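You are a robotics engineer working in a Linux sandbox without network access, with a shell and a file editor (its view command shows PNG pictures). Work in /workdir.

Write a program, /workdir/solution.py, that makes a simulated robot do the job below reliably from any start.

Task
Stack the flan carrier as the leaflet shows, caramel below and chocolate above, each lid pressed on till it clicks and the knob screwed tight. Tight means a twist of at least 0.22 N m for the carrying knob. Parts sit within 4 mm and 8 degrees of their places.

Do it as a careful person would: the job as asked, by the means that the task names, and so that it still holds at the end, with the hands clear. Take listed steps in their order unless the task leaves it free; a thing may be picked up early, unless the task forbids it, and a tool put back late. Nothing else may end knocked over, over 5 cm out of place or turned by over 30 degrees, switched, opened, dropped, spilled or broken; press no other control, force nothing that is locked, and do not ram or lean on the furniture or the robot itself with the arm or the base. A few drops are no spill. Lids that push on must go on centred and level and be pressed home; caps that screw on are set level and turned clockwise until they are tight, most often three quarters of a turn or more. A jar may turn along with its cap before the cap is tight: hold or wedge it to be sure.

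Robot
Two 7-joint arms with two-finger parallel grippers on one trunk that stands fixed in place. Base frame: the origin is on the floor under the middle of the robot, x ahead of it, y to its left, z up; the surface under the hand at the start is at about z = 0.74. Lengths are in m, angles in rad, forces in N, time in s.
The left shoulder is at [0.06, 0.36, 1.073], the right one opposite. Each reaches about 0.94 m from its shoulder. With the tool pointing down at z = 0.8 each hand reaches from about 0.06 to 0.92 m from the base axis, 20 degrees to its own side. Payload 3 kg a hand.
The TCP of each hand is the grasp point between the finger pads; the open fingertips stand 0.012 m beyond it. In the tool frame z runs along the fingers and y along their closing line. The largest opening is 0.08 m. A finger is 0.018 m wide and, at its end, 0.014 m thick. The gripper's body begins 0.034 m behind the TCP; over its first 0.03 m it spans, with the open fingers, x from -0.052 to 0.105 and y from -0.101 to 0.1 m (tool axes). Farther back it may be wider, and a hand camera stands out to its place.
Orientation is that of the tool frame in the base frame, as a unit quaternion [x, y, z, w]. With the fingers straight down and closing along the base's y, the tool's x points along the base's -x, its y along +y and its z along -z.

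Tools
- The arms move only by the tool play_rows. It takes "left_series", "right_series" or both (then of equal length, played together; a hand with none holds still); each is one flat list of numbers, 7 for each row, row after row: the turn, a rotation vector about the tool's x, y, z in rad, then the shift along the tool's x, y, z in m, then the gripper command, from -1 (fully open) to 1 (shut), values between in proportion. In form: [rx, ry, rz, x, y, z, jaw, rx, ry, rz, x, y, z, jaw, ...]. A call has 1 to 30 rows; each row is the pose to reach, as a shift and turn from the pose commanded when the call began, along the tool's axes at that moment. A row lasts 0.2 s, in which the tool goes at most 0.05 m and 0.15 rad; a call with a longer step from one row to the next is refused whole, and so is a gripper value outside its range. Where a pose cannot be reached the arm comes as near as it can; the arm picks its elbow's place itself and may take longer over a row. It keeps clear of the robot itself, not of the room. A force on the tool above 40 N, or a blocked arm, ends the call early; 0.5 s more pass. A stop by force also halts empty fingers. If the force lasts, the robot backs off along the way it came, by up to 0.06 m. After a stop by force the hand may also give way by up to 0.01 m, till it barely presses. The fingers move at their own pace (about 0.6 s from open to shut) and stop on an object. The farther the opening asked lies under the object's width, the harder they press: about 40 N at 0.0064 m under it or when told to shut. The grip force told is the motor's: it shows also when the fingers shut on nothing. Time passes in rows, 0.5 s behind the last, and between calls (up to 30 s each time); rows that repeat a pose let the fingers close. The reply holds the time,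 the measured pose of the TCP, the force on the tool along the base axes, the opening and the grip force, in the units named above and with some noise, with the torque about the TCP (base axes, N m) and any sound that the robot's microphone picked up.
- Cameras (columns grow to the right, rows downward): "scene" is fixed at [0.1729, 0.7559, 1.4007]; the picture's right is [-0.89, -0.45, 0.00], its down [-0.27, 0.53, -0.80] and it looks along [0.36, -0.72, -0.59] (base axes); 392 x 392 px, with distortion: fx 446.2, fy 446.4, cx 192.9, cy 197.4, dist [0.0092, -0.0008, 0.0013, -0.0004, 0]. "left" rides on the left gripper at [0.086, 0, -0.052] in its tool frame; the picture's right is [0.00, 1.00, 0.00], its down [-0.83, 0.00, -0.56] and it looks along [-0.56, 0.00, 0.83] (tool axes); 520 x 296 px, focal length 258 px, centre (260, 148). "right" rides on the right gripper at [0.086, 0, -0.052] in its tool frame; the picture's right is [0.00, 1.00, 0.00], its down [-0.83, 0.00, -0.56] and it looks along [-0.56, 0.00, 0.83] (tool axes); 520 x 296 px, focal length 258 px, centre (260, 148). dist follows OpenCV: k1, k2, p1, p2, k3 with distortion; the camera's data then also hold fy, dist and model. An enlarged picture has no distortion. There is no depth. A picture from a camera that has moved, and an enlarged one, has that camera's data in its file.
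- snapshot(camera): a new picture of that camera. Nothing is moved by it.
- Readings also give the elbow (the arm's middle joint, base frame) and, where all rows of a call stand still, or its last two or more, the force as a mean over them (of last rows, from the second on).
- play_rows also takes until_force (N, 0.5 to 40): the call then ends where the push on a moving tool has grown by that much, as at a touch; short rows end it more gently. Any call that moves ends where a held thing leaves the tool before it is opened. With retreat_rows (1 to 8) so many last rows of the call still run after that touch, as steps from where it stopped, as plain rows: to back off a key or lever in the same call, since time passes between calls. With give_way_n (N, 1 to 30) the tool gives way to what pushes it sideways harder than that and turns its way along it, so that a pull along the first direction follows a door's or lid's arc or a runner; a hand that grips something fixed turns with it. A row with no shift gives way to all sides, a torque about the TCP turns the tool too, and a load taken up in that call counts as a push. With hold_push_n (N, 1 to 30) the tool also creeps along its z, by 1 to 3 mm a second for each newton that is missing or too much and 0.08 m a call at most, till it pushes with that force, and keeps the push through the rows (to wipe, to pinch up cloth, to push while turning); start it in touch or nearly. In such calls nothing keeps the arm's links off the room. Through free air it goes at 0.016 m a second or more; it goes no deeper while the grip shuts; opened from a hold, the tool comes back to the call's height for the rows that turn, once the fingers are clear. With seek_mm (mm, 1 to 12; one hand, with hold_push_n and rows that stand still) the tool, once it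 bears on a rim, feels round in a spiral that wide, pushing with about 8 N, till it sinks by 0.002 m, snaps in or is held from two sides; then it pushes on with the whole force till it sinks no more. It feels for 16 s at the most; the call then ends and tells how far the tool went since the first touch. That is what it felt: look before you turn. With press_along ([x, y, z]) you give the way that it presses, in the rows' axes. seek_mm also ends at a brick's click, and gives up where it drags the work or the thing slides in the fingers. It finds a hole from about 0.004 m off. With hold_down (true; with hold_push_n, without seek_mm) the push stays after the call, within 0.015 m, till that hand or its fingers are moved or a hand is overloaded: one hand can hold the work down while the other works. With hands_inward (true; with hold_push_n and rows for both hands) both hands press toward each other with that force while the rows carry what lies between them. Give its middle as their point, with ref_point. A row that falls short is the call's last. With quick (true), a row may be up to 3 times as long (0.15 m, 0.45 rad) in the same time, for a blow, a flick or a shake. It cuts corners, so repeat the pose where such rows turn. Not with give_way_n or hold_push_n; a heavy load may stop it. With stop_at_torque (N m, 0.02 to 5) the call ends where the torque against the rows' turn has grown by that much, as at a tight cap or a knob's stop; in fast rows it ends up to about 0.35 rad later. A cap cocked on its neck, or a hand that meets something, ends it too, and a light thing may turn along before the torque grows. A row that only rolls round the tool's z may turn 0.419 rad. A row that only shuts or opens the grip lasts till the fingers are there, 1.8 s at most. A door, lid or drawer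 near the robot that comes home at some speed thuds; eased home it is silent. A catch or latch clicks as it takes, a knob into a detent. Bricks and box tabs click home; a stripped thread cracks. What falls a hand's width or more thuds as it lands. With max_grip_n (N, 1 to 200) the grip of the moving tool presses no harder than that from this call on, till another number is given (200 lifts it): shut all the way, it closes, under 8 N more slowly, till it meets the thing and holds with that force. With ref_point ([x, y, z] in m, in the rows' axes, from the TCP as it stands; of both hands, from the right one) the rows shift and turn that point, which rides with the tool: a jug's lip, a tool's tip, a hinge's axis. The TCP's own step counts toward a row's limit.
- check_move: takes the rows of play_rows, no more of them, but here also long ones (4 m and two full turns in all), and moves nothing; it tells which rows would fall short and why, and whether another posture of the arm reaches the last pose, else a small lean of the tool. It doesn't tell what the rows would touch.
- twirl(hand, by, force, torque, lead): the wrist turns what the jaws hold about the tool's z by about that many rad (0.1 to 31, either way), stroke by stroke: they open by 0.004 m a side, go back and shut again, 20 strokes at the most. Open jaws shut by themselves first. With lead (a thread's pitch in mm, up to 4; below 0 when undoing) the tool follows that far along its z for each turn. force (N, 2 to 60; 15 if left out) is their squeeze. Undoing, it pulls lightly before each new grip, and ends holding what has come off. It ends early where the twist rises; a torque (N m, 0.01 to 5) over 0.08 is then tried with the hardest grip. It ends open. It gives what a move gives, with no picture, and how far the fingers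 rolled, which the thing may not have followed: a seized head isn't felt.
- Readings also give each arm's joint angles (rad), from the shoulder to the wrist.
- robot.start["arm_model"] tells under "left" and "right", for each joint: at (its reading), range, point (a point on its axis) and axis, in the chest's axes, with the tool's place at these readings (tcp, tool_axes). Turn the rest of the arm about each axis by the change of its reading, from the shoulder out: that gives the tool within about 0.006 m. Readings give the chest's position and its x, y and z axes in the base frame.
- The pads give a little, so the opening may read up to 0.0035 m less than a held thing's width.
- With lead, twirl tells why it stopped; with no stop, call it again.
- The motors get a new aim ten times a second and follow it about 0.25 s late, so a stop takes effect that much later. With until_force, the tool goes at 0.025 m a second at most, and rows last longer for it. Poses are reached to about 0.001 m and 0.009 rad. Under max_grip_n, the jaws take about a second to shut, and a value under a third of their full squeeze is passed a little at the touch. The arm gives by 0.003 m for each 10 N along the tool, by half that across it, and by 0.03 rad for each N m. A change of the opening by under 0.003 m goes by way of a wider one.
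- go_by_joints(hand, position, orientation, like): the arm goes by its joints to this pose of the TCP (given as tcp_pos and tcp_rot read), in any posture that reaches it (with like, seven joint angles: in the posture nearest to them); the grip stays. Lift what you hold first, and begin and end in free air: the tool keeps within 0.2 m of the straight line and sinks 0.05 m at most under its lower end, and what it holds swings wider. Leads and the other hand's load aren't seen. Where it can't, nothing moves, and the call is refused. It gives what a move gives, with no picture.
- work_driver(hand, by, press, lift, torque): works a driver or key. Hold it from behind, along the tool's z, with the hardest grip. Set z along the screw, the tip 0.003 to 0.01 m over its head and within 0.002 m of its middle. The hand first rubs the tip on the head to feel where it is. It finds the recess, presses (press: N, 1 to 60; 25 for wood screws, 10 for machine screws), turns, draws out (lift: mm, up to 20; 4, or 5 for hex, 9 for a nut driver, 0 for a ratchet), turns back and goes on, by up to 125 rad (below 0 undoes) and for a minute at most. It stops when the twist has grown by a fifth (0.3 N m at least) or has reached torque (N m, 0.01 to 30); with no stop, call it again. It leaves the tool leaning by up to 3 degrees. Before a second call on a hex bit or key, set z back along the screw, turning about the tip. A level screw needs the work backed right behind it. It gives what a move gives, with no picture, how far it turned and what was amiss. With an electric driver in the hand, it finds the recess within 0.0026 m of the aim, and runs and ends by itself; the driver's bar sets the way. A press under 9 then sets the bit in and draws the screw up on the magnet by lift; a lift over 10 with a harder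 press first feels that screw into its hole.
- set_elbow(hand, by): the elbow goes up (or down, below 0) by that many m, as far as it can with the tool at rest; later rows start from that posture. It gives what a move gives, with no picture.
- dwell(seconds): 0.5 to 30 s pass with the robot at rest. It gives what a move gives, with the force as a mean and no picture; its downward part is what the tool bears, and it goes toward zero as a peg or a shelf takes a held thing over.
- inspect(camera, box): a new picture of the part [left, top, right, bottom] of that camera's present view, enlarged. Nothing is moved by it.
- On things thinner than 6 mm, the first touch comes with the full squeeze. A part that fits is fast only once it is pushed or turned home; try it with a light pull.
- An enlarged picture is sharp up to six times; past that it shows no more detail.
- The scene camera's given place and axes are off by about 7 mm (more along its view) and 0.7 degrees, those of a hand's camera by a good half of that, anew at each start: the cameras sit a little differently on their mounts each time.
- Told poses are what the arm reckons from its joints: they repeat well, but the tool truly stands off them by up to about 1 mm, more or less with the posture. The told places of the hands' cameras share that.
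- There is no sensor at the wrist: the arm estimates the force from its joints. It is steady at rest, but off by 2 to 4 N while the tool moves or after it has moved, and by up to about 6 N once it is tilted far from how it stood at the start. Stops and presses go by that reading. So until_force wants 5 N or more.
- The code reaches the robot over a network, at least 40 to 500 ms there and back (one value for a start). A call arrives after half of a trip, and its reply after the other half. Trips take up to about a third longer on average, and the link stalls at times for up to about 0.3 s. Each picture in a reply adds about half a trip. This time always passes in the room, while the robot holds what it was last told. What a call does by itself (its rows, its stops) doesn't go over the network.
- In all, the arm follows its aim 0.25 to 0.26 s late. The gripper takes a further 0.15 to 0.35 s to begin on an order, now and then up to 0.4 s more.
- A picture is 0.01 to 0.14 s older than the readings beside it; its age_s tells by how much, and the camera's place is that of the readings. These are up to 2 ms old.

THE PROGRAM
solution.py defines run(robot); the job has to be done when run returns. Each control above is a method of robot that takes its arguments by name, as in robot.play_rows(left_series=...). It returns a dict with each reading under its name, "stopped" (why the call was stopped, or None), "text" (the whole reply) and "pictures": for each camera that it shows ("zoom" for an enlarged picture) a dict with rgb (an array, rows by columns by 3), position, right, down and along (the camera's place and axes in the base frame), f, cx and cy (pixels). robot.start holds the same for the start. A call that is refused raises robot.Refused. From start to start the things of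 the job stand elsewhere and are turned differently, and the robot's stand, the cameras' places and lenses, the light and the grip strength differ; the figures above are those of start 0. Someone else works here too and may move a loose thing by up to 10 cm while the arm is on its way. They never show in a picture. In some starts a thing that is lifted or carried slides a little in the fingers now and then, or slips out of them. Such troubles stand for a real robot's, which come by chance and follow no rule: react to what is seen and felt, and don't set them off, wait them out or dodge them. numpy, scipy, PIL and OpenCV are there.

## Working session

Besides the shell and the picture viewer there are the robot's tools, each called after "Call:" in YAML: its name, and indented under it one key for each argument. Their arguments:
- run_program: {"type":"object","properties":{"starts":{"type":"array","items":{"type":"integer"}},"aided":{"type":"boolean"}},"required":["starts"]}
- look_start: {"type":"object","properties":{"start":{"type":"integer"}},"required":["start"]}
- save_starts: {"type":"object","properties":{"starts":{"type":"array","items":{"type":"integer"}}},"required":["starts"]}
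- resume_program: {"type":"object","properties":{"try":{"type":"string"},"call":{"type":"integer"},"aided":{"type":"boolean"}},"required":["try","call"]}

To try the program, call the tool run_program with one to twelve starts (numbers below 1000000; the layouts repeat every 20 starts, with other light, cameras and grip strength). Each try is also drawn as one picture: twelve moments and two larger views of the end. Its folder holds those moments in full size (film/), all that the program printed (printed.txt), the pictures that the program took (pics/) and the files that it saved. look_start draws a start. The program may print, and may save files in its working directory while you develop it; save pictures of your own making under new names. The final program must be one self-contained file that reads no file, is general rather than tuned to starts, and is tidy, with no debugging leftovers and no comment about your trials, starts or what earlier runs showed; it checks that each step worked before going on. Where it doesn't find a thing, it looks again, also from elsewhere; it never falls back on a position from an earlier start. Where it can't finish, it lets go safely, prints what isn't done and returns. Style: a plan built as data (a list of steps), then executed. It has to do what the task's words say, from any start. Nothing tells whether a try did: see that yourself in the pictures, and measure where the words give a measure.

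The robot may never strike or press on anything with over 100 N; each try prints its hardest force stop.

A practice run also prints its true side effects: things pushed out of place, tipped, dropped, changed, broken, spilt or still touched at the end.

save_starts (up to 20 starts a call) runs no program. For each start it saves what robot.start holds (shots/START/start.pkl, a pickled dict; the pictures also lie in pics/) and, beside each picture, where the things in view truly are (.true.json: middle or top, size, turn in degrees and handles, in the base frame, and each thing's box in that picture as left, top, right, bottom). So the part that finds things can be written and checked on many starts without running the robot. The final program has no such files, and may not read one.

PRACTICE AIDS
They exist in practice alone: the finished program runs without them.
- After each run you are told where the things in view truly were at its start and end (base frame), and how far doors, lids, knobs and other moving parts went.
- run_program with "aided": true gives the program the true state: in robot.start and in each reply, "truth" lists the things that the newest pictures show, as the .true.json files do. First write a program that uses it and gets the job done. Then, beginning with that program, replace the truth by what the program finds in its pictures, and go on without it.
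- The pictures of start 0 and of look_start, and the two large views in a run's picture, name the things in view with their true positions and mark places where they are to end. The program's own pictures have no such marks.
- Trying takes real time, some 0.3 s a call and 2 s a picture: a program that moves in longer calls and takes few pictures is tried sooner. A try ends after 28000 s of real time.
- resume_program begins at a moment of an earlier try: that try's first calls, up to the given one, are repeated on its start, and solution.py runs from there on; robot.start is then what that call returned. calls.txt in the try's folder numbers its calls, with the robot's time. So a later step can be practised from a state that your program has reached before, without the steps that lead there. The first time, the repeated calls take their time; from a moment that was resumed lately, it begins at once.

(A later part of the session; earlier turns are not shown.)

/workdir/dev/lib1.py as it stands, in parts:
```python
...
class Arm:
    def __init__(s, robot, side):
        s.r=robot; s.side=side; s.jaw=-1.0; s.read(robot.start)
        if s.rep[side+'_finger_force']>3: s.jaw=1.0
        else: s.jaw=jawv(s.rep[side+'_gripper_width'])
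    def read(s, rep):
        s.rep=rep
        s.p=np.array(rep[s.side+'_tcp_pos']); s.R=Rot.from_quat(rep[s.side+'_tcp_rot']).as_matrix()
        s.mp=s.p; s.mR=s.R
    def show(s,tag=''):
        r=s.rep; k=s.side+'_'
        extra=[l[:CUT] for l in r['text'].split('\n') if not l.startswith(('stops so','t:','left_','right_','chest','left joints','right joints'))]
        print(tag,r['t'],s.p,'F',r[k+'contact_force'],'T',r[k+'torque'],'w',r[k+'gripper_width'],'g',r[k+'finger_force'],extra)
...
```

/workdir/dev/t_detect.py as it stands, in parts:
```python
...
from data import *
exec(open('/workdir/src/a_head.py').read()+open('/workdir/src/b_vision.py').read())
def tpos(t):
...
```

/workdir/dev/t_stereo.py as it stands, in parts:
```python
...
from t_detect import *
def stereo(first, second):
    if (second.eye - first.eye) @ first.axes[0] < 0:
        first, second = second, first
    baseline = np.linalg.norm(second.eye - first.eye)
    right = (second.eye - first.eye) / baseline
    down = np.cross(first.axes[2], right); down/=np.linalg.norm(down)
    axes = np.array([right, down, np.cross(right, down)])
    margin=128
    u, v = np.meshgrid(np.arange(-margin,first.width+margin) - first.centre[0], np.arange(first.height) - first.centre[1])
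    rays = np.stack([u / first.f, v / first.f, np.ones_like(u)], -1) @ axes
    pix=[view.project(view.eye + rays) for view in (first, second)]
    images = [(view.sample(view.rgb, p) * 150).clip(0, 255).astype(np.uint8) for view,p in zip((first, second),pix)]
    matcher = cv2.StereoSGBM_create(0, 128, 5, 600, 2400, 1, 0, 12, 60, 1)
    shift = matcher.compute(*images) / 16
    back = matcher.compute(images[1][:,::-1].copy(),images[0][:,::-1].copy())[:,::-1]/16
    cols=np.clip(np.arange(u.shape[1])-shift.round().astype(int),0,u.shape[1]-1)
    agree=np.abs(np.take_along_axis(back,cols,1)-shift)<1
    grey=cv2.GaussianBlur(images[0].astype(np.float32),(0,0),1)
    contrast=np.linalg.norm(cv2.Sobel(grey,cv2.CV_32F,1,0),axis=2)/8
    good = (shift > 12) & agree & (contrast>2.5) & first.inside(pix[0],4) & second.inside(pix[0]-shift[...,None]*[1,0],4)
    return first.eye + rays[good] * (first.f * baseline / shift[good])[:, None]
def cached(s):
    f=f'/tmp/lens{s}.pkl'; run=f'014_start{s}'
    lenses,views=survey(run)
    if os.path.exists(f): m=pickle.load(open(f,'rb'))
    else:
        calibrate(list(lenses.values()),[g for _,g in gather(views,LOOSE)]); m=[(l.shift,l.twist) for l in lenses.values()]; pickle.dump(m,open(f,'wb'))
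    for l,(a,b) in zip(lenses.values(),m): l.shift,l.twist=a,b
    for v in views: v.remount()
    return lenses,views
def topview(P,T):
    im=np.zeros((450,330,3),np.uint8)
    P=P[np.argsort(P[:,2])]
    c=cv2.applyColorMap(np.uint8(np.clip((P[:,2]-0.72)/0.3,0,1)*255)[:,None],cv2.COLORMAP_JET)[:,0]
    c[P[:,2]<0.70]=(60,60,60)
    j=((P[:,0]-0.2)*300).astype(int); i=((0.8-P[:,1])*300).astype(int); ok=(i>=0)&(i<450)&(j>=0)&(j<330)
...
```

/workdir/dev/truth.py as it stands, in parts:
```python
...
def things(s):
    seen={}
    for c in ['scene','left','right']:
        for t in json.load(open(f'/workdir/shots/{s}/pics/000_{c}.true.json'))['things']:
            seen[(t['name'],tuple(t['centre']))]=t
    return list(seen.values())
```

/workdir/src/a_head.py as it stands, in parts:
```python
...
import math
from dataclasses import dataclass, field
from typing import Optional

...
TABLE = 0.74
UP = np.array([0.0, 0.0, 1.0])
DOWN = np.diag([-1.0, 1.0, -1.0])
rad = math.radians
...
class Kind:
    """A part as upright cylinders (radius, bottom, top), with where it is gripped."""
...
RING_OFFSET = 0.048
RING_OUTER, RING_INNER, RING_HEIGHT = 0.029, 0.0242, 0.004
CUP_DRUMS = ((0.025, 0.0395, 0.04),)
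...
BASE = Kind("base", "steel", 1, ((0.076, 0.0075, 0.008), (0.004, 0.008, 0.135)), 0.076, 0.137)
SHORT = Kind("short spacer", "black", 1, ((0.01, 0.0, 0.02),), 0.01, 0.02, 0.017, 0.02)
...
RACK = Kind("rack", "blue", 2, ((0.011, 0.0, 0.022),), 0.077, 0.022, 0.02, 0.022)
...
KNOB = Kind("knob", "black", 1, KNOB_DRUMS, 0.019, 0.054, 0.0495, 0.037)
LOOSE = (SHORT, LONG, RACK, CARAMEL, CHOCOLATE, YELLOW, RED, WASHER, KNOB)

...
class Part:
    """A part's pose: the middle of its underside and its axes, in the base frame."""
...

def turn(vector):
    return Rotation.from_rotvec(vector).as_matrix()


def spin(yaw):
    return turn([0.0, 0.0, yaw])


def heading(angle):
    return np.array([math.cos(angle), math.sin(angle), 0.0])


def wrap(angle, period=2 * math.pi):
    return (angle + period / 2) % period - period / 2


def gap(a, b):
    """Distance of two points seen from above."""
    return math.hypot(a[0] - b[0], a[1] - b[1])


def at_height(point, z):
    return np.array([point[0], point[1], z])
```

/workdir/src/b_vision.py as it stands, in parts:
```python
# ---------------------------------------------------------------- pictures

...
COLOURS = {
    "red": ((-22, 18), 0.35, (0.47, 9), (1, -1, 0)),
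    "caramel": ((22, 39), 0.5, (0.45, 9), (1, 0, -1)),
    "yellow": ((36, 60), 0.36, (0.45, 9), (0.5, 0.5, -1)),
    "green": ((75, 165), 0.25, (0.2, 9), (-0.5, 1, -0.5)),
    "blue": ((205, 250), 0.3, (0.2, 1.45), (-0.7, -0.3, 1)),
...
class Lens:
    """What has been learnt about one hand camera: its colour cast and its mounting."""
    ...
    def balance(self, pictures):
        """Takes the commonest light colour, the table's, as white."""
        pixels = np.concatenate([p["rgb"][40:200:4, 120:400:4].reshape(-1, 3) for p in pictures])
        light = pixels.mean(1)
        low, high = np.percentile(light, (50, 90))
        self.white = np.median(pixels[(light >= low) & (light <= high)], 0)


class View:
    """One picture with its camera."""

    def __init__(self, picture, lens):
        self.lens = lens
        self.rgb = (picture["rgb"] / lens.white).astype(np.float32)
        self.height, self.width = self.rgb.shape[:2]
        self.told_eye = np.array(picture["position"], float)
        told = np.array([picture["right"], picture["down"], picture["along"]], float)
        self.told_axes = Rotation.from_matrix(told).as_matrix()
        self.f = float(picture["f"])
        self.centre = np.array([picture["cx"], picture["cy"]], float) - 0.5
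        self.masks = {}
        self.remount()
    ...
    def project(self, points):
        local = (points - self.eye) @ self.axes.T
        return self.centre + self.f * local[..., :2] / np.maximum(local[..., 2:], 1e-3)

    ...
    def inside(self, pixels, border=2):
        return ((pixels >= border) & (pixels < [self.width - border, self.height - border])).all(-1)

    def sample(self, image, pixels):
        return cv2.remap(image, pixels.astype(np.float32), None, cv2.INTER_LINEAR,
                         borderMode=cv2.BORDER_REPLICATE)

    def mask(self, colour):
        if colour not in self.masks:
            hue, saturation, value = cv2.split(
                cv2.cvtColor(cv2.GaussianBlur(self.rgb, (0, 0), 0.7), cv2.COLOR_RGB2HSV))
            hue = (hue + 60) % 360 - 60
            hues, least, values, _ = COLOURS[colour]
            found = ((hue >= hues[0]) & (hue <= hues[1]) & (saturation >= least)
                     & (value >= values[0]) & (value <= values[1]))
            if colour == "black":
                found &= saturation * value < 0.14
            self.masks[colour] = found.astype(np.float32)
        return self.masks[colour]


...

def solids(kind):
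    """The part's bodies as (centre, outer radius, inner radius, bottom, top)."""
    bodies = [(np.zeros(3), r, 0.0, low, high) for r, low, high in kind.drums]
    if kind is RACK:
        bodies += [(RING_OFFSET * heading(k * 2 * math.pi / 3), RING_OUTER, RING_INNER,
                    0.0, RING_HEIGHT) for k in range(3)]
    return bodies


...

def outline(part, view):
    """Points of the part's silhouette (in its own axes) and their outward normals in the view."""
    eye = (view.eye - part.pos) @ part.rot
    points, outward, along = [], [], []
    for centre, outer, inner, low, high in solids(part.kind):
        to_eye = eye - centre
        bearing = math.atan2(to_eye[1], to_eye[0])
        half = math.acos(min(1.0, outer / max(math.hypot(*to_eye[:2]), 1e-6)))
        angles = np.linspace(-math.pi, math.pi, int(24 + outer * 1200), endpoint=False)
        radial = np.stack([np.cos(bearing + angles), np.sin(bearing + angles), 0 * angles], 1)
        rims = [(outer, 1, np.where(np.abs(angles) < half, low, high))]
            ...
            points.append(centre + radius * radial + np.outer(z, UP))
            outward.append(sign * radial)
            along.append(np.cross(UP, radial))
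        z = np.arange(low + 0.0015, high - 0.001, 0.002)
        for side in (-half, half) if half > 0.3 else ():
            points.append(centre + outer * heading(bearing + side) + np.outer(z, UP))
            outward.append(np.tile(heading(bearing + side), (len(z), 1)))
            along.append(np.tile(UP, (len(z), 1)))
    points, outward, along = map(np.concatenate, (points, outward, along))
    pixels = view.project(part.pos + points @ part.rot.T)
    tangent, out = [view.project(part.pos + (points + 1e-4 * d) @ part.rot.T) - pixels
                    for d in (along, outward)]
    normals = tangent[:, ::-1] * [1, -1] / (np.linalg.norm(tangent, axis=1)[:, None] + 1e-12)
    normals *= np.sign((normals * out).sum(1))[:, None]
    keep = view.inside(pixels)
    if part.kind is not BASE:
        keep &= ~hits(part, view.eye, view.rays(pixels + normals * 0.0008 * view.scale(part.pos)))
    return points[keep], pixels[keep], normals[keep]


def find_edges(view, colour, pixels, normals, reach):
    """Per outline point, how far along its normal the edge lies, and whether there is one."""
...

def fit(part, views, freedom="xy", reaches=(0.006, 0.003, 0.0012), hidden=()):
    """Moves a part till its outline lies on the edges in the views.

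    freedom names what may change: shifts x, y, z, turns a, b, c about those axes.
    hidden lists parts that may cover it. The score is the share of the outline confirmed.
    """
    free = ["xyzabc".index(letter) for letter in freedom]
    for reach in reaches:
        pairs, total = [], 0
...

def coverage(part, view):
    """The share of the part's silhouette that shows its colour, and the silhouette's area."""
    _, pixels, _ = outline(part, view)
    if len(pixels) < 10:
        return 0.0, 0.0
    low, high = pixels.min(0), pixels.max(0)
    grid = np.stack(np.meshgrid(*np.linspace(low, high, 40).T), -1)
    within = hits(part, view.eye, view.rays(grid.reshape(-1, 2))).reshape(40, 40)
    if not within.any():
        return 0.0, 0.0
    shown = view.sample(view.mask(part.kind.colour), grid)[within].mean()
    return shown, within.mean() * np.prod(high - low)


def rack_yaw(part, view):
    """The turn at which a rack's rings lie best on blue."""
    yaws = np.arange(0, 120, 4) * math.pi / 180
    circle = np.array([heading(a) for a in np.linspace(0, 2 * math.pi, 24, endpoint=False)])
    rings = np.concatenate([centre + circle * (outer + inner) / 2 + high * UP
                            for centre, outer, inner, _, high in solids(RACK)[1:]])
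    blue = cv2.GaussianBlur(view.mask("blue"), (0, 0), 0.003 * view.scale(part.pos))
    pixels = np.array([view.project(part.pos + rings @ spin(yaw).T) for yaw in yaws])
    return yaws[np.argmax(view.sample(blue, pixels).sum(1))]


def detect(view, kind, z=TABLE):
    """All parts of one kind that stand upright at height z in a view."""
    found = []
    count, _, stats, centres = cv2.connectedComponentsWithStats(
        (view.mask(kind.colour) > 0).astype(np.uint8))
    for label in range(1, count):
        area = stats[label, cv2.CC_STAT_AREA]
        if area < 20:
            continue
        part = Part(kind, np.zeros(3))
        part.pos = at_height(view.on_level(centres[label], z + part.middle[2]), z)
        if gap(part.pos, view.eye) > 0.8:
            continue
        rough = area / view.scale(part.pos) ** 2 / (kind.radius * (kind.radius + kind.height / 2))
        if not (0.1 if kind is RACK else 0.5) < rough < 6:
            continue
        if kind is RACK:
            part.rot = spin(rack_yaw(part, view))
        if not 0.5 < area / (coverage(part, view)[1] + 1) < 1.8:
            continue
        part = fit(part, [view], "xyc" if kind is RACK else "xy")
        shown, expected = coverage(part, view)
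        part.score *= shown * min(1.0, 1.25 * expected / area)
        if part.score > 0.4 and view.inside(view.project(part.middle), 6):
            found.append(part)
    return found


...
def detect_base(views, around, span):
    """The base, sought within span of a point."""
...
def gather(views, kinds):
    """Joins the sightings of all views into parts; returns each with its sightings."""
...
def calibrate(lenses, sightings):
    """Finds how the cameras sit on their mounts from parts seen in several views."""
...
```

```bash
cd /workdir && python - <<'EOF'
import re
a=open('src/a_head.py').read()
a=a.replace('''from dataclasses import dataclass, field
''','''from dataclasses import dataclass, field, replace
''')
a=a.replace('''UP = np.array([0.0, 0.0, 1.0])
''','''TAU = 2 * math.pi
UP = np.array([0.0, 0.0, 1.0])
''')
a=a.replace('''LOOSE = (SHORT,''','''FINGER = Kind("finger", "black", 2, ((0.0125, 0.0, 0.06),), 0.0125, 0.06)
LOOSE = (SHORT,''')
a=a.replace('''

def turn(vector):''','''
    def follow(self, old, new):
        """This part after the frame that it rides on has gone from old to new."""
        change = new.rot @ old.rot.T
        return replace(self, pos=new.pos + change @ (self.pos - old.pos), rot=change @ self.rot)


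class Trouble(Exception):
    """An attempt at a step did not work."""


def turn(vector):''')
a=a.replace("def wrap(angle, period=2 * math.pi):","def wrap(angle, period=TAU):")
a+='''
def circle(radius, count):
    angles = np.linspace(0, TAU, count, endpoint=False)
    return radius * np.stack([np.cos(angles), np.sin(angles), 0 * angles], 1)

'''
open('src/a_head.py','w').write(a)

b=open('src/b_vision.py').read()
b=b.replace('''    """One picture with its camera."""

    def __init__(self, picture, lens):
        self.lens = lens
''','''    """One picture with its camera and the fingers that stand in it."""

    def __init__(self, picture, lens, fingers=()):
        self.lens, self.fingers = lens, fingers
''')
b=b.replace('''            hues, least, values, _ = COLOURS[colour]
''','''            shade = cv2.morphologyEx(value, cv2.MORPH_CLOSE, np.ones((45, 45)))
            value /= cv2.blur(shade, (15, 15)).clip(0.6, 1.0)
            hues, least, values, _ = COLOURS[colour]
''')
start=b.index('def solids(kind)'); end=b.index('def outline(')
b=b[:start]+'''def solids(kind, whole=False):
    """A part's bodies as (centre, outer radius, inner radius, bottom, top).

    A cup is known by its flan alone; whole asks for the steel round it too.
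    """
    if whole and kind.drums is CUP_DRUMS:
        return [(np.zeros(3), kind.radius, 0.0, 0.0, kind.height)]
    bodies = [(np.zeros(3), r, 0.0, low, high) for r, low, high in kind.drums]
    if kind is RACK:
        bodies += [(centre, RING_OUTER, RING_INNER, 0.0, RING_HEIGHT)
                   for centre in circle(RING_OFFSET, 3)]
    return bodies


def hits(part, eye, rays, limit=1e3, whole=False):
    """Which rays from the eye meet the part within limit times their length."""
    start, rays = (eye - part.pos) @ part.rot, rays @ part.rot
    fall = np.where(np.abs(rays[:, 2]) < 1e-6, 1e-6, rays[:, 2])
    met = np.zeros(len(rays), bool)
    for centre, outer, inner, low, high in solids(part.kind, whole):
        enter, leave = np.sort([(z - start[2]) / fall for z in (low, high)], 0).clip(0, limit)
        a, b = [(start - centre)[:2] + rays[:, :2] * t[:, None] for t in (enter, leave)]
        share = np.clip(-(a * (b - a)).sum(1) / (((b - a) ** 2).sum(1) + 1e-12), 0, 1)
        nearest = np.linalg.norm(a + (b - a) * share[:, None], axis=1)
        farthest = np.maximum(np.linalg.norm(a, axis=1), np.linalg.norm(b, axis=1))
        met |= (enter < leave) & (nearest < outer) & (farthest > inner)
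    return met


'''+b[end:]
b=b.replace('''def outline(part, view):
    """Points of the part's silhouette (in its own axes) and their outward normals in the view."""
''','''def outline(part, view, others=()):
    """The points of a part's silhouette that nothing hides, their pixels and outward normals."""
''')
b=b.replace('''    points, outward, along = map(np.concatenate, (points, outward, along))
    pixels = view.project(part.pos + points @ part.rot.T)
    tangent, out = [view.project(part.pos + (points + 1e-4 * d) @ part.rot.T) - pixels
                    for d in (along, outward)]
''','''    points, outward, along = (np.concatenate(v) @ part.rot.T for v in (points, outward, along))
    points += part.pos
    pixels = view.project(points)
    tangent, out = [view.project(points + 1e-4 * d) - pixels for d in (along, outward)]
''')
b=b.replace('''    if part.kind is not BASE:
        keep &= ~hits(part, view.eye, view.rays(pixels + normals * 0.0008 * view.scale(part.pos)))
''','''    beside = view.rays(pixels + normals * 0.0008 * view.scale(part.pos))
    for body in view.fingers if part.kind is BASE else (part, *view.fingers):
        keep &= ~hits(body, view.eye, beside)
    for other in others:
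        if other is not part:
            keep &= ~hits(other, view.eye, points - view.eye, 0.975, True)
''')
start=b.index('def fit('); end=b.index('def coverage(')
b=b[:start]+'''def fit(part, views, freedom="xy", reaches=(0.006, 0.003, 0.0012), riders=(), others=()):
    """Moves a part till its outline lies on the edges in the views.

    freedom names what may change: shifts x, y, z and turns a, b, c about those axes.
    Riders move with the part and are fitted too; others only hide it.
    The score is the share of the outline that edges confirm.
    """
    free = ["xyzabc".index(letter) for letter in freedom]
    first = part
    for reach in reaches:
        group = [part] + [rider.follow(first, part) for rider in riders]
        found, total = [], 0
        for view in views:
            for member in group:
                points, pixels, normals = outline(member, view, [*group, *others])
                if len(points):
                    scale = view.scale(member.middle)
                    offset, good = find_edges(view, member.kind.colour, pixels, normals,
                                              max(reach * scale, 2.0))
                    edges = pixels + offset[:, None] * normals
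                    found.append((view, points[good] - part.pos, edges[good],
                                  normals[good] / max(0.0003 * scale, 0.5)))
                    total += len(points)
        if sum(len(entry[1]) for entry in found) < 8:
            return replace(part, score=0.0)

        def motion(values):
            change = np.zeros(6)
            change[free] = values
            return part.pos + change[:3] / 1000, turn(change[3:] / 30)

        def misses(values):
            pos, rot = motion(values)
            return np.concatenate([((view.project(pos + points @ rot.T) - edges) * normals).sum(1)
                                   for view, points, edges, normals in found])

        result = least_squares(misses, np.zeros(len(free)), loss="cauchy",
                               f_scale=max(1.0, reach * 500), max_nfev=15, ftol=1e-4)
        pos, rot = motion(result.x)
        part = Part(part.kind, pos, rot @ part.rot, np.sum(np.abs(result.fun) < 2) / total)
    return part


'''+b[end:]
start=b.index('def rack_yaw('); end=b.index('def detect(')
b=b[:start]+'''def best_turn(rack, view, riders=()):
    """The rack turned about its hub so that it and its riders lie best on their colours."""
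    trials = [replace(rack, rot=spin(rad(a)) @ rack.rot) for a in range(-60, 60, 3)]
    votes = np.zeros(len(trials))
    for part in (rack, *riders):
        marks = np.concatenate([centre + circle(outer - 0.0025, 24) + high * UP
                                for centre, outer, _, _, high in solids(part.kind)])
        mask = cv2.GaussianBlur(view.mask(part.kind.colour), (0, 0), 0.003 * view.scale(part.pos))
        poses = [part.follow(rack, trial) for trial in trials]
        votes += view.sample(mask, view.project(
            np.array([pose.pos + marks @ pose.rot.T for pose in poses]))).sum(1)
    return trials[np.argmax(votes)]


'''+b[end:]
b=b.replace("part.rot = spin(rack_yaw(part, view))","part = best_turn(part, view)")
b+='''
def stereo(first, second):
    """Points of whatever two views from side by side both show."""
    if (second.eye - first.eye) @ first.axes[0] < 0:
        first, second = second, first
    baseline = np.linalg.norm(second.eye - first.eye)
    right = (second.eye - first.eye) / baseline
    down = np.cross(first.axes[2], right)
    u, v = np.meshgrid(np.arange(-128, first.width + 128), np.arange(first.height))
    flat = (np.stack([u, v], -1) - first.centre) / first.f
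    rays = flat @ [right, down] + np.cross(right, down)
    pixels = [view.project(view.eye + rays) for view in (first, second)]
    one, two = [(view.sample(view.rgb, grid) * 150).clip(0, 255).astype(np.uint8)
                for view, grid in zip((first, second), pixels)]
    matcher = cv2.StereoSGBM_create(0, 128, 5, 600, 2400, 1, 0, 12, 60, 1)
    shift = matcher.compute(one, two) / 16
    back = matcher.compute(cv2.flip(two, 1), cv2.flip(one, 1))[:, ::-1] / 16
    match = (u + 128 - np.rint(shift).astype(int)).clip(0, u.shape[1] - 1)
    slope = cv2.Sobel(cv2.GaussianBlur(np.float32(one), (0, 0), 1), cv2.CV_32F, 1, 0)
    good = ((shift > 12) & (np.abs(back[v, match] - shift) < 1)
            & (np.linalg.norm(slope, axis=2) > 20)
            & first.inside(pixels[0], 4) & second.inside(pixels[1][v, match], 4))
    return first.eye + rays[good] * (first.f * baseline / shift[good])[:, None]


def standing(points, cell=0.008):
    """Thins stereo points to one per cell, keeping only what rises from the table."""
    corner = np.array([0.1, -1.0, TABLE + 0.022])
    counts, _ = np.histogramdd((points - corner) / cell,
                               [np.arange(n + 1) for n in (140, 250, 42)])
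    filled = counts >= 3
    labels, _ = ndimage.label(ndimage.binary_dilation(filled, iterations=2))
    return corner + (np.argwhere(filled & np.isin(labels, labels[:, :, :3])) + 0.5) * cell

'''
open('src/b_vision.py','w').write(b)
EOF
cat > src/c_arm.py <<'EOF'
# ---------------------------------------------------------------- the arms

@dataclass(frozen=True, eq=False)
class Pose:
    """A place of the TCP. At yaw 0 the camera is on the robot's side; tilt is about the closing line."""
    pos: np.ndarray
    yaw: float = 0.0
    tilt: float = 0.0

    @property
    def rot(self):
        return spin(self.yaw) @ turn([0.0, self.tilt, 0.0]) @ DOWN

    def at(self, z):
        return replace(self, pos=at_height(self.pos, z))

    def raised(self, by):
        return self.at(self.pos[2] + by)

    def toward(self, goal, step, swing=0.12):
        """Even steps from here to a goal."""
        shift, yaw, tilt = goal.pos - self.pos, goal.yaw - self.yaw, goal.tilt - self.tilt
        count = math.ceil(max(np.linalg.norm(shift) / step, math.hypot(yaw, tilt) / swing, 1))
        return [Pose(self.pos + shift * share, self.yaw + yaw * share, self.tilt + tilt * share)
                for share in np.arange(1, count + 1) / count]


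def clearance(poses, points, opening, load=None):
    """The least distance between the points and the hand, with its load, in any of the poses."""
    boxes = [((-0.024, -0.102, -0.1), (0.024, 0.102, -0.034)),
             ((-0.052, -0.02, -0.09), (0.112, 0.02, -0.034)),
             ((-0.06, -0.06, -0.28), (0.06, 0.06, -0.1)),
             ((-0.011, -opening / 2 - 0.024, -0.034), (0.011, opening / 2 + 0.024, -0.008)),
             ((-0.009, -opening / 2 - 0.014, -0.008), (0.009, opening / 2 + 0.014, 0.012))]
    if load:
        boxes.append(((-load.radius, -load.radius, 0.0), (load.radius, load.radius, load.grip_height)))
    least = 0.05
    for pose in poses:
        local = (points[(np.abs(points - pose.pos)[:, :2] < 0.2).all(1)] - pose.pos) @ pose.rot
        for low, high in boxes if len(local) else ():
            outside = np.maximum(low - local, local - high)
            depth = np.minimum(outside.max(1), 0)
            least = min(least, (np.linalg.norm(outside.clip(0), axis=1) + depth).min())
    return least


class Arm:
    """One arm with its gripper and camera. held is the gripped part where it now is."""

    def __init__(self, robot, side):
        self.robot, self.side = robot, side
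        self.sign = 1 if side == "left" else -1
        self.shoulder = np.add(robot.start["chest position"], [0.06, 0.36 * self.sign, 0.0])
        self.lens = Lens()
        self.jaw = -1.0
        self.held = None
        self.read(robot.start)

    def read(self, reply):
        before = self.held and Part(FINGER, self.pos, self.rot)
        self.pos = np.array(reply[self.side + "_tcp_pos"], float)
        self.rot = Rotation.from_quat(reply[self.side + "_tcp_rot"]).as_matrix()
        self.force = np.array(reply[self.side + "_contact_force"], float)
        self.torque = np.array(reply[self.side + "_torque"], float)
        self.width = reply[self.side + "_gripper_width"]
        if self.held:
            self.held = self.held.follow(before, Part(FINGER, self.pos, self.rot))
        trace(self, reply)  #D
        return reply

    def azimuth(self, point):
        return math.atan2(point[1] - self.shoulder[1], point[0] - self.shoulder[0])

    def unwound(self, yaw, point):
        """The yaw counted as the wrist, whose range is lopsided, has to take it."""
        middle = self.azimuth(point) - self.sign * rad(45)
        return middle + wrap(yaw - middle)

    @property
    def pose(self):
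        yaw = self.unwound(math.atan2(-self.rot[0, 1], self.rot[1, 1]), self.pos)
        return Pose(self.pos, yaw, math.asin(-self.rot[:, 2] @ heading(yaw)))

    def reaches(self, pose):
        axis = pose.rot[:, 2]
        wrist = pose.pos - 0.207 * axis - self.shoulder
        stretch = math.hypot(wrist @ axis, np.linalg.norm(np.cross(wrist, axis)) - 0.088)
        twist = pose.yaw - self.azimuth(pose.pos) + self.sign * rad(45)
        return 0.27 < stretch < 0.708 and abs(twist) < rad(152)

    def play(self, poses, **options):
        """Plays one row for each pose."""
        rows = []
        for pose in poses:
            rows += [*Rotation.from_matrix(self.rot.T @ pose.rot).as_rotvec(),
                     *self.rot.T @ (pose.pos - self.pos), self.jaw]
        return self.play_rows(rows, **options)

    def play_rows(self, rows, **options):
        reply = self.read(self.robot.play_rows(
            **{self.side + "_series": [float(value) for value in rows]}, **options))
        if self.held and self.width < self.held.kind.grip_width - 0.007:
            lost, self.held = self.held, None
            raise Trouble(f"the {lost.kind.name} slipped out of the fingers")
        return reply

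    def stay(self, rows=1, **options):
        return self.play_rows([0, 0, 0, 0, 0, 0, self.jaw] * rows, **options)

    def move(self, *goals, step=0.04, **options):
        """Goes through the goals in straight lines; returns the last reply."""
        route = [self.pose]
        for goal in goals:
            route += route[-1].toward(goal, step)
        route = route[1:] + route[-1:]
        for first in range(0, len(route), 25):
            reply = self.play(route[first:first + 25], **options)
            if reply["stopped"]:
                break
        return reply

    def go(self, *goals):
        """Moves through free air, and checks that the hand has arrived."""
        self.move(*goals)
        if np.linalg.norm(self.pos - goals[-1].pos) > 0.01:
            self.move(self.pose.raised(0.005), self.pose.at(max(self.pos[2], goals[-1].pos[2])), goals[-1])
        if np.linalg.norm(self.pos - goals[-1].pos) > 0.01:
            raise Trouble(f"the {self.side} hand did not get where it was sent")

    def settle(self, goal):
        """Works off what a move has left over."""
        for share in (1.0, 0.7, 0.7):
            if gap(self.pos, goal.pos) < 0.0003:
                break
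            self.move(replace(goal, pos=self.pos + share * (goal.pos - self.pos)))

    def feel(self, goal, step=0.005, force=6):
        """Moves slowly to a goal or a touch; a stop that does not repeat was no touch."""
        for _ in range(5):
            before = self.pos
            if not self.move(goal, step=step, until_force=force)["stopped"]:
                return False
            if np.linalg.norm(self.pos - before) < 0.003:
                break
            self.move(self.pose.raised(0.001))
        return True

    def set_opening(self, width):
        self.jaw = float(np.clip(1 - width / 0.04, -1, 1))

    def shut(self):
        self.set_opening(0)
        self.stay(2)

    def let_go(self, margin=0.012):
        self.held = None
        self.set_opening(self.width + margin)
        self.stay(2)

    def snapshot(self):
        """A picture, and where the fingers stand in it."""
        upright = self.rot @ DOWN
        fingers = [Part(FINGER, self.pos + self.rot @ [0, y * (self.width / 2 + 0.007), 0.013], upright)
                   for y in (-1, 1)]
        return traced(self.robot.snapshot(camera=self.side))["pictures"][self.side], self.lens, fingers

    def look(self):
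        return View(*self.snapshot())

EOF
cat > src/d_scene.py <<'EOF'
# ---------------------------------------------------------------- the table

# Survey stations as (x, y, tilt) for the left arm, mirrored for the right one.
# Each gives two pictures from side by side.
STATIONS = {"left": ((0.42, 0.42, 12), (0.42, 0.06, 12), (0.62, 0.06, -8), (0.62, 0.42, -8)),
            "right": ((0.42, -0.2, 12), (0.62, -0.2, -8))}
SURVEY_HEIGHT = 1.12
HOVER = TABLE + 0.14


@dataclass(frozen=True)
class Step:
    """One part of the leaflet: how it goes on, and its place (height over the table, rack, ring)."""
    action: str
    kind: Kind
    height: float
    tier: Optional[int] = None
    ring: Optional[int] = None


def surface(part):
    """Points on a part's upper rims, for keeping clear of it."""
    points = [centre + circle(outer, 16) + z * UP
              for centre, outer, _, low, high in solids(part.kind, True)
              for z in np.arange(high, low, -0.012)]
    return part.pos + np.concatenate(points) @ part.rot.T


class Scene:
    """What is known of the table: loose parts, the stack on the base, and other things."""

    def __init__(self, robot):
        self.arms = [Arm(robot, "left"), Arm(robot, "right")]
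        self.loose = []
        self.base = None
        self.done = []
        self.cloud = np.zeros((0, 3))
        self.spots = []
        self.facing = math.pi
        self.yaws = [math.pi, math.pi]

    # ------------------------------------------------------------ the stack

    def place_of(self, step):
        yaw = self.yaws[step.tier or 0]
        pos = at_height(self.base.pos, TABLE + step.height)
        if step.ring is not None:
            pos += RING_OFFSET * heading(yaw + step.ring * TAU / 3)
        return Part(step.kind, pos, spin(yaw))

    @property
    def stack(self):
        return [self.place_of(step) for step in self.done]

    def measure_tier(self, tier, view, others=(), anew=False):
        """Measures how one rack, with what it carries, is turned on the rod."""
        rack, *riders = [self.place_of(step) for step in self.done if step.tier == tier]
        others = [*others, *(self.place_of(step) for step in self.done if step.tier != tier)]
        rack = fit(best_turn(rack, view, riders), [view], "c", riders=[], others=others) if anew and not riders \
            else fit(rack, [view], "c", riders=riders, others=others)
        if rack.score > 0.3:
            self.yaws[tier] = self.facing + wrap(rack.yaw - self.facing, TAU / 3)
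        return rack.score > 0.3

    def measure_stack(self, view, others=()):
        """Measures where the base and its stack stand; tells whether they were near the last place."""
        tier = max((step.tier for step in self.done if step.tier is not None), default=None)
        base = fit(self.base, [view], riders=self.stack, others=others)
        if tier is not None and base.score > 0.25:
            known, self.base = self.base, base
            self.measure_tier(tier, view, others)
            base = fit(base, [view], reaches=(0.002, 0.0012), riders=self.stack, others=others)
            self.base = known
        log("stack", base, self.base, np.degrees(self.yaws))  #D
        if base.score > 0.45:
            self.base = base
        return base.score > 0.45

    def find_stack(self, arm):
        """Looks for the base from farther up, and from other sides if need be."""
        others, last = [], self.base
        for back, side in ((0.08, 0.0), (0.14, 0.1), (0.14, -0.1), (0.02, 0.0)):
            pose = Pose(at_height(last.pos, 1.06) + [-back, side, 0])
            if not arm.reaches(pose):
                continue
            self.travel(arm, pose)
            view = arm.look()
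            self.base = detect_base([view], last.pos, 0.16)
            for tier in {step.tier for step in self.done} - {None}:
                rack, *riders = [self.place_of(step) for step in self.done if step.tier == tier]
                self.yaws[tier] = self.facing + wrap(best_turn(rack, view, riders).yaw - self.facing, TAU / 3)
            if self.measure_stack(view, [arm.held] if arm.held else []):
                return
        self.base = last
        raise Trouble("the base was not found")

    # ------------------------------------------------------------ moving about

    def obstacles(self, without=None):
        parts = [self.base, *self.stack, *self.loose] if self.base else []
        return np.concatenate([self.cloud] + [surface(part) for part in parts if part is not without])

    def park(self, arm):
        home = Pose(np.array([0.42, 0.52 * arm.sign, SURVEY_HEIGHT]))
        if np.linalg.norm(arm.pos - home.pos) > 0.03:
            self.cross(arm, home)

    def travel(self, arm, goal):
        """Takes a hand to a goal, once the other one is out of the way."""
        for other in self.arms:
            if other is not arm:
                self.park(other)
        self.cross(arm, goal)

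    def cross(self, arm, goal):
        """Goes up, across and down, at the lowest height that is clear."""
        here, points = arm.pose, self.obstacles()
        load = arm.held.kind if arm.held else None
        for z in np.arange(HOVER, 1.2, 0.03):
            start, end = here.at(max(z, here.pos[2])), goal.at(max(z, goal.pos[2]))
            if clearance([start, *start.toward(end, 0.015)], points, 0.08, load) > 0.03:
                break
        else:
            start, end = here.at(SURVEY_HEIGHT), goal.at(SURVEY_HEIGHT)
        arm.go(start, end, goal)

    # ------------------------------------------------------------ loose parts

    def survey(self):
        """Looks over the table with both hands, calibrates their cameras and maps it."""
        pairs, views = [], []
        for arm in self.arms:
            arm.go(arm.pose.at(SURVEY_HEIGHT))
        for arm in self.arms[::-1]:
            shots = []
            for x, y, tilt in STATIONS[arm.side]:
                for side in (0.035, -0.035):
                    self.travel(arm, Pose(np.array([x, y + side, SURVEY_HEIGHT]), 0.0, rad(tilt)))
                    shots.append(arm.snapshot())
            count = len(shots)
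            for yaw, z in ((0, 0.99), (75, 0.93), (-75, 0.93)):
                self.travel(arm, Pose(np.array([0.48, 0.04 + 0.16 * arm.sign, z]), rad(yaw)))
                shots.append(arm.snapshot())
            arm.lens.balance([shot[0] for shot in shots])
            own = [View(*shot) for shot in shots]
            pairs += zip(own[0:count:2], own[1:count:2])
            views += own
        calibrate([arm.lens for arm in self.arms], [group for _, group in gather(views, LOOSE)])
        self.base = detect_base(views, (0.6, 0.1), 0.35)
        found = [part for part, _ in gather(views, LOOSE) if gap(part.pos, self.base.pos) > BASE.radius]
        for kind in LOOSE:
            self.loose += [part for part in found if part.kind is kind and part.score > 0.25][:kind.count]
        cloud = standing(np.concatenate([stereo(*pair) for pair in pairs]))
        for part in (self.base, *self.loose):
            cloud = cloud[(np.linalg.norm((cloud - part.pos)[:, :2], axis=1) > part.kind.radius + 0.018)
                          | (cloud[:, 2] > TABLE + part.kind.height + 0.03)]
        self.cloud = cloud
        self.face_leaflet()
        sure = [part.pos for part in self.loose if part.score > 0.8]
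        self.spots = [(a + 2 * b) / 3 for a in sure for b in sure]
        report(self)  #D

    def face_leaflet(self):
        """Takes the reader's side of the carrier from the plane of the leaflet behind it."""
        x, y, z = (self.cloud - self.base.pos).T
        plane = np.stack([np.ones_like(y), y, z], 1)
        within = (x > 0.1) & (x < 0.45) & (np.abs(y) < 0.17) & (z > 0.06)
        if within.sum() > 100:
            slope = least_squares(lambda k: plane[within] @ k - x[within], [0.2, 0.0, 0.5],
                                  loss="cauchy", f_scale=0.005).x[1]
            self.facing = math.pi - math.atan(slope)
            self.yaws = [self.facing] * 2

    def notice(self, view, kinds=LOOSE, others=()):
        """Brings the list of loose parts up to date; returns those that the view shows."""
        seen = []
        for kind in kinds:
            for part in detect(view, kind):
                ray = (part.middle - view.eye)[None]
                if not any(hits(other, view.eye, ray, whole=True)[0]
                           for other in (*self.stack, *others, *view.fingers)):
                    seen.append(part)
        seen = [part for part in seen
                if not any(other.score > part.score and gap(other.pos, part.pos) < 0.02 for other in seen)]
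        for part in seen:
            same = [other for other in self.loose if gap(other.pos, part.pos) < 0.015]
            if all(other.kind is part.kind for other in same) or part.score > 0.6:
                part.score += max((other.score for other in same if other.kind is part.kind), default=0)
                self.loose = [other for other in self.loose if other not in same] + [part]
        return seen

    def search(self, kind, near):
        """Looks for a part from one viewpoint after another, beginning near a place."""
        grid = [np.array([x, y, 0.0]) for x in (0.36, 0.54, 0.72) for y in (-0.3, -0.08, 0.14, 0.36, 0.55)]
        points = [near + [-0.06, 0, 0]] + sorted(grid, key=lambda point: gap(point, near))
        for z, yaw in ((1.04, 0), (0.99, 70), (0.99, -70)):
            for point in points:
                pose = Pose(at_height(point, z), rad(yaw), rad(12))
                arm = min(self.arms, key=lambda arm: gap(arm.shoulder, point))
                if arm.reaches(pose) and clearance([pose], self.obstacles(), 0.08) > 0.03:
                    self.travel(arm, pose)
                    self.notice(arm.look())
                    if self.candidates(kind):
                        return
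        raise Trouble(f"no {kind.name} was found")

    def candidates(self, kind):
        """The known parts of a kind that a hand can get at, the surest first."""
        return sorted((part for part in self.loose
                       if part.kind is kind and any(grips(arm, part) for arm in self.arms)),
                      key=lambda part: -part.score)

    def choose_grip(self, part, placers):
        """The arm and pose that take a part with most room; placers are the arms that reach its place."""
        points = self.obstacles(without=part)
        points = points[np.linalg.norm((points - part.pos)[:, :2], axis=1) < 0.2]
        options = []
        for arm in self.arms:
            for pose in grips(arm, part):
                room = clearance([pose.raised(by) for by in (0, 0.025, 0.05, 0.08, 0.12)],
                                 points, opening_for(part.kind))
                cost = (-min(room, 0.02) - 4 * min(room, 0.007) + 0.04 * abs(pose.tilt)
                        + 0.002 * abs(pose.yaw - arm.azimuth(part.pos))
                        + 0.01 * gap(arm.shoulder, part.pos)
                        + 0.015 * (arm not in placers or pose.tilt != 0))
                options.append((cost, room, arm, pose))
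        _, room, arm, pose = min(options, key=lambda option: option[0])
        log("grip", arm.side, part, f"yaw {math.degrees(pose.yaw):.0f} tilt {math.degrees(pose.tilt):.0f} room {room:.3f}")  #D
        return arm, pose

    def free_spot(self, arm, kind, yaw_and_tilt, placers):
        """A pose of the hand that sets its load on a free spot from which a placer can take it."""
        points, options = self.obstacles(), []
        for spot in self.spots:
            room = np.linalg.norm((points - spot)[:, :2], axis=1).min() - kind.radius
            part = Part(kind, spot)
            if room > 0.008 and any(other.reaches(Pose(spot + 0.02 * UP, other.azimuth(spot))) and
                                    gap(other.shoulder, spot) < 0.76 for other in placers):
                options.append((min(room, 0.04) - 0.03 * gap(spot, arm.pos), spot))
        return [spot for _, spot in sorted(options, key=lambda option: -option[0])]


def opening_for(kind):
    return min(kind.grip_width + 0.02, 0.08)


def grips(arm, part):
    """The poses in which an arm can grip a part: upright, or leaning out to reach farther."""
    point = part.pos + part.kind.grip_height * UP
    azimuth = arm.azimuth(point)
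    poses = [Pose(point, azimuth + rad(yaw)) for yaw in range(-195, 196, 15)]
    if not any(arm.reaches(pose) for pose in poses):
        poses = [Pose(point + 0.009 * math.sin(rad(tilt)) * UP, azimuth + rad(yaw + side), rad(tilt) * lean)
                 for tilt in (6, 12, 18, 24, 30) for side in (-40, -20, 0, 20, 40)
                 for yaw, lean in ((0, -1), (-180 * arm.sign, 1))]
    return [pose for pose in poses if arm.reaches(pose) and arm.reaches(pose.at(HOVER))]

EOF
```

```text
(no output)
```

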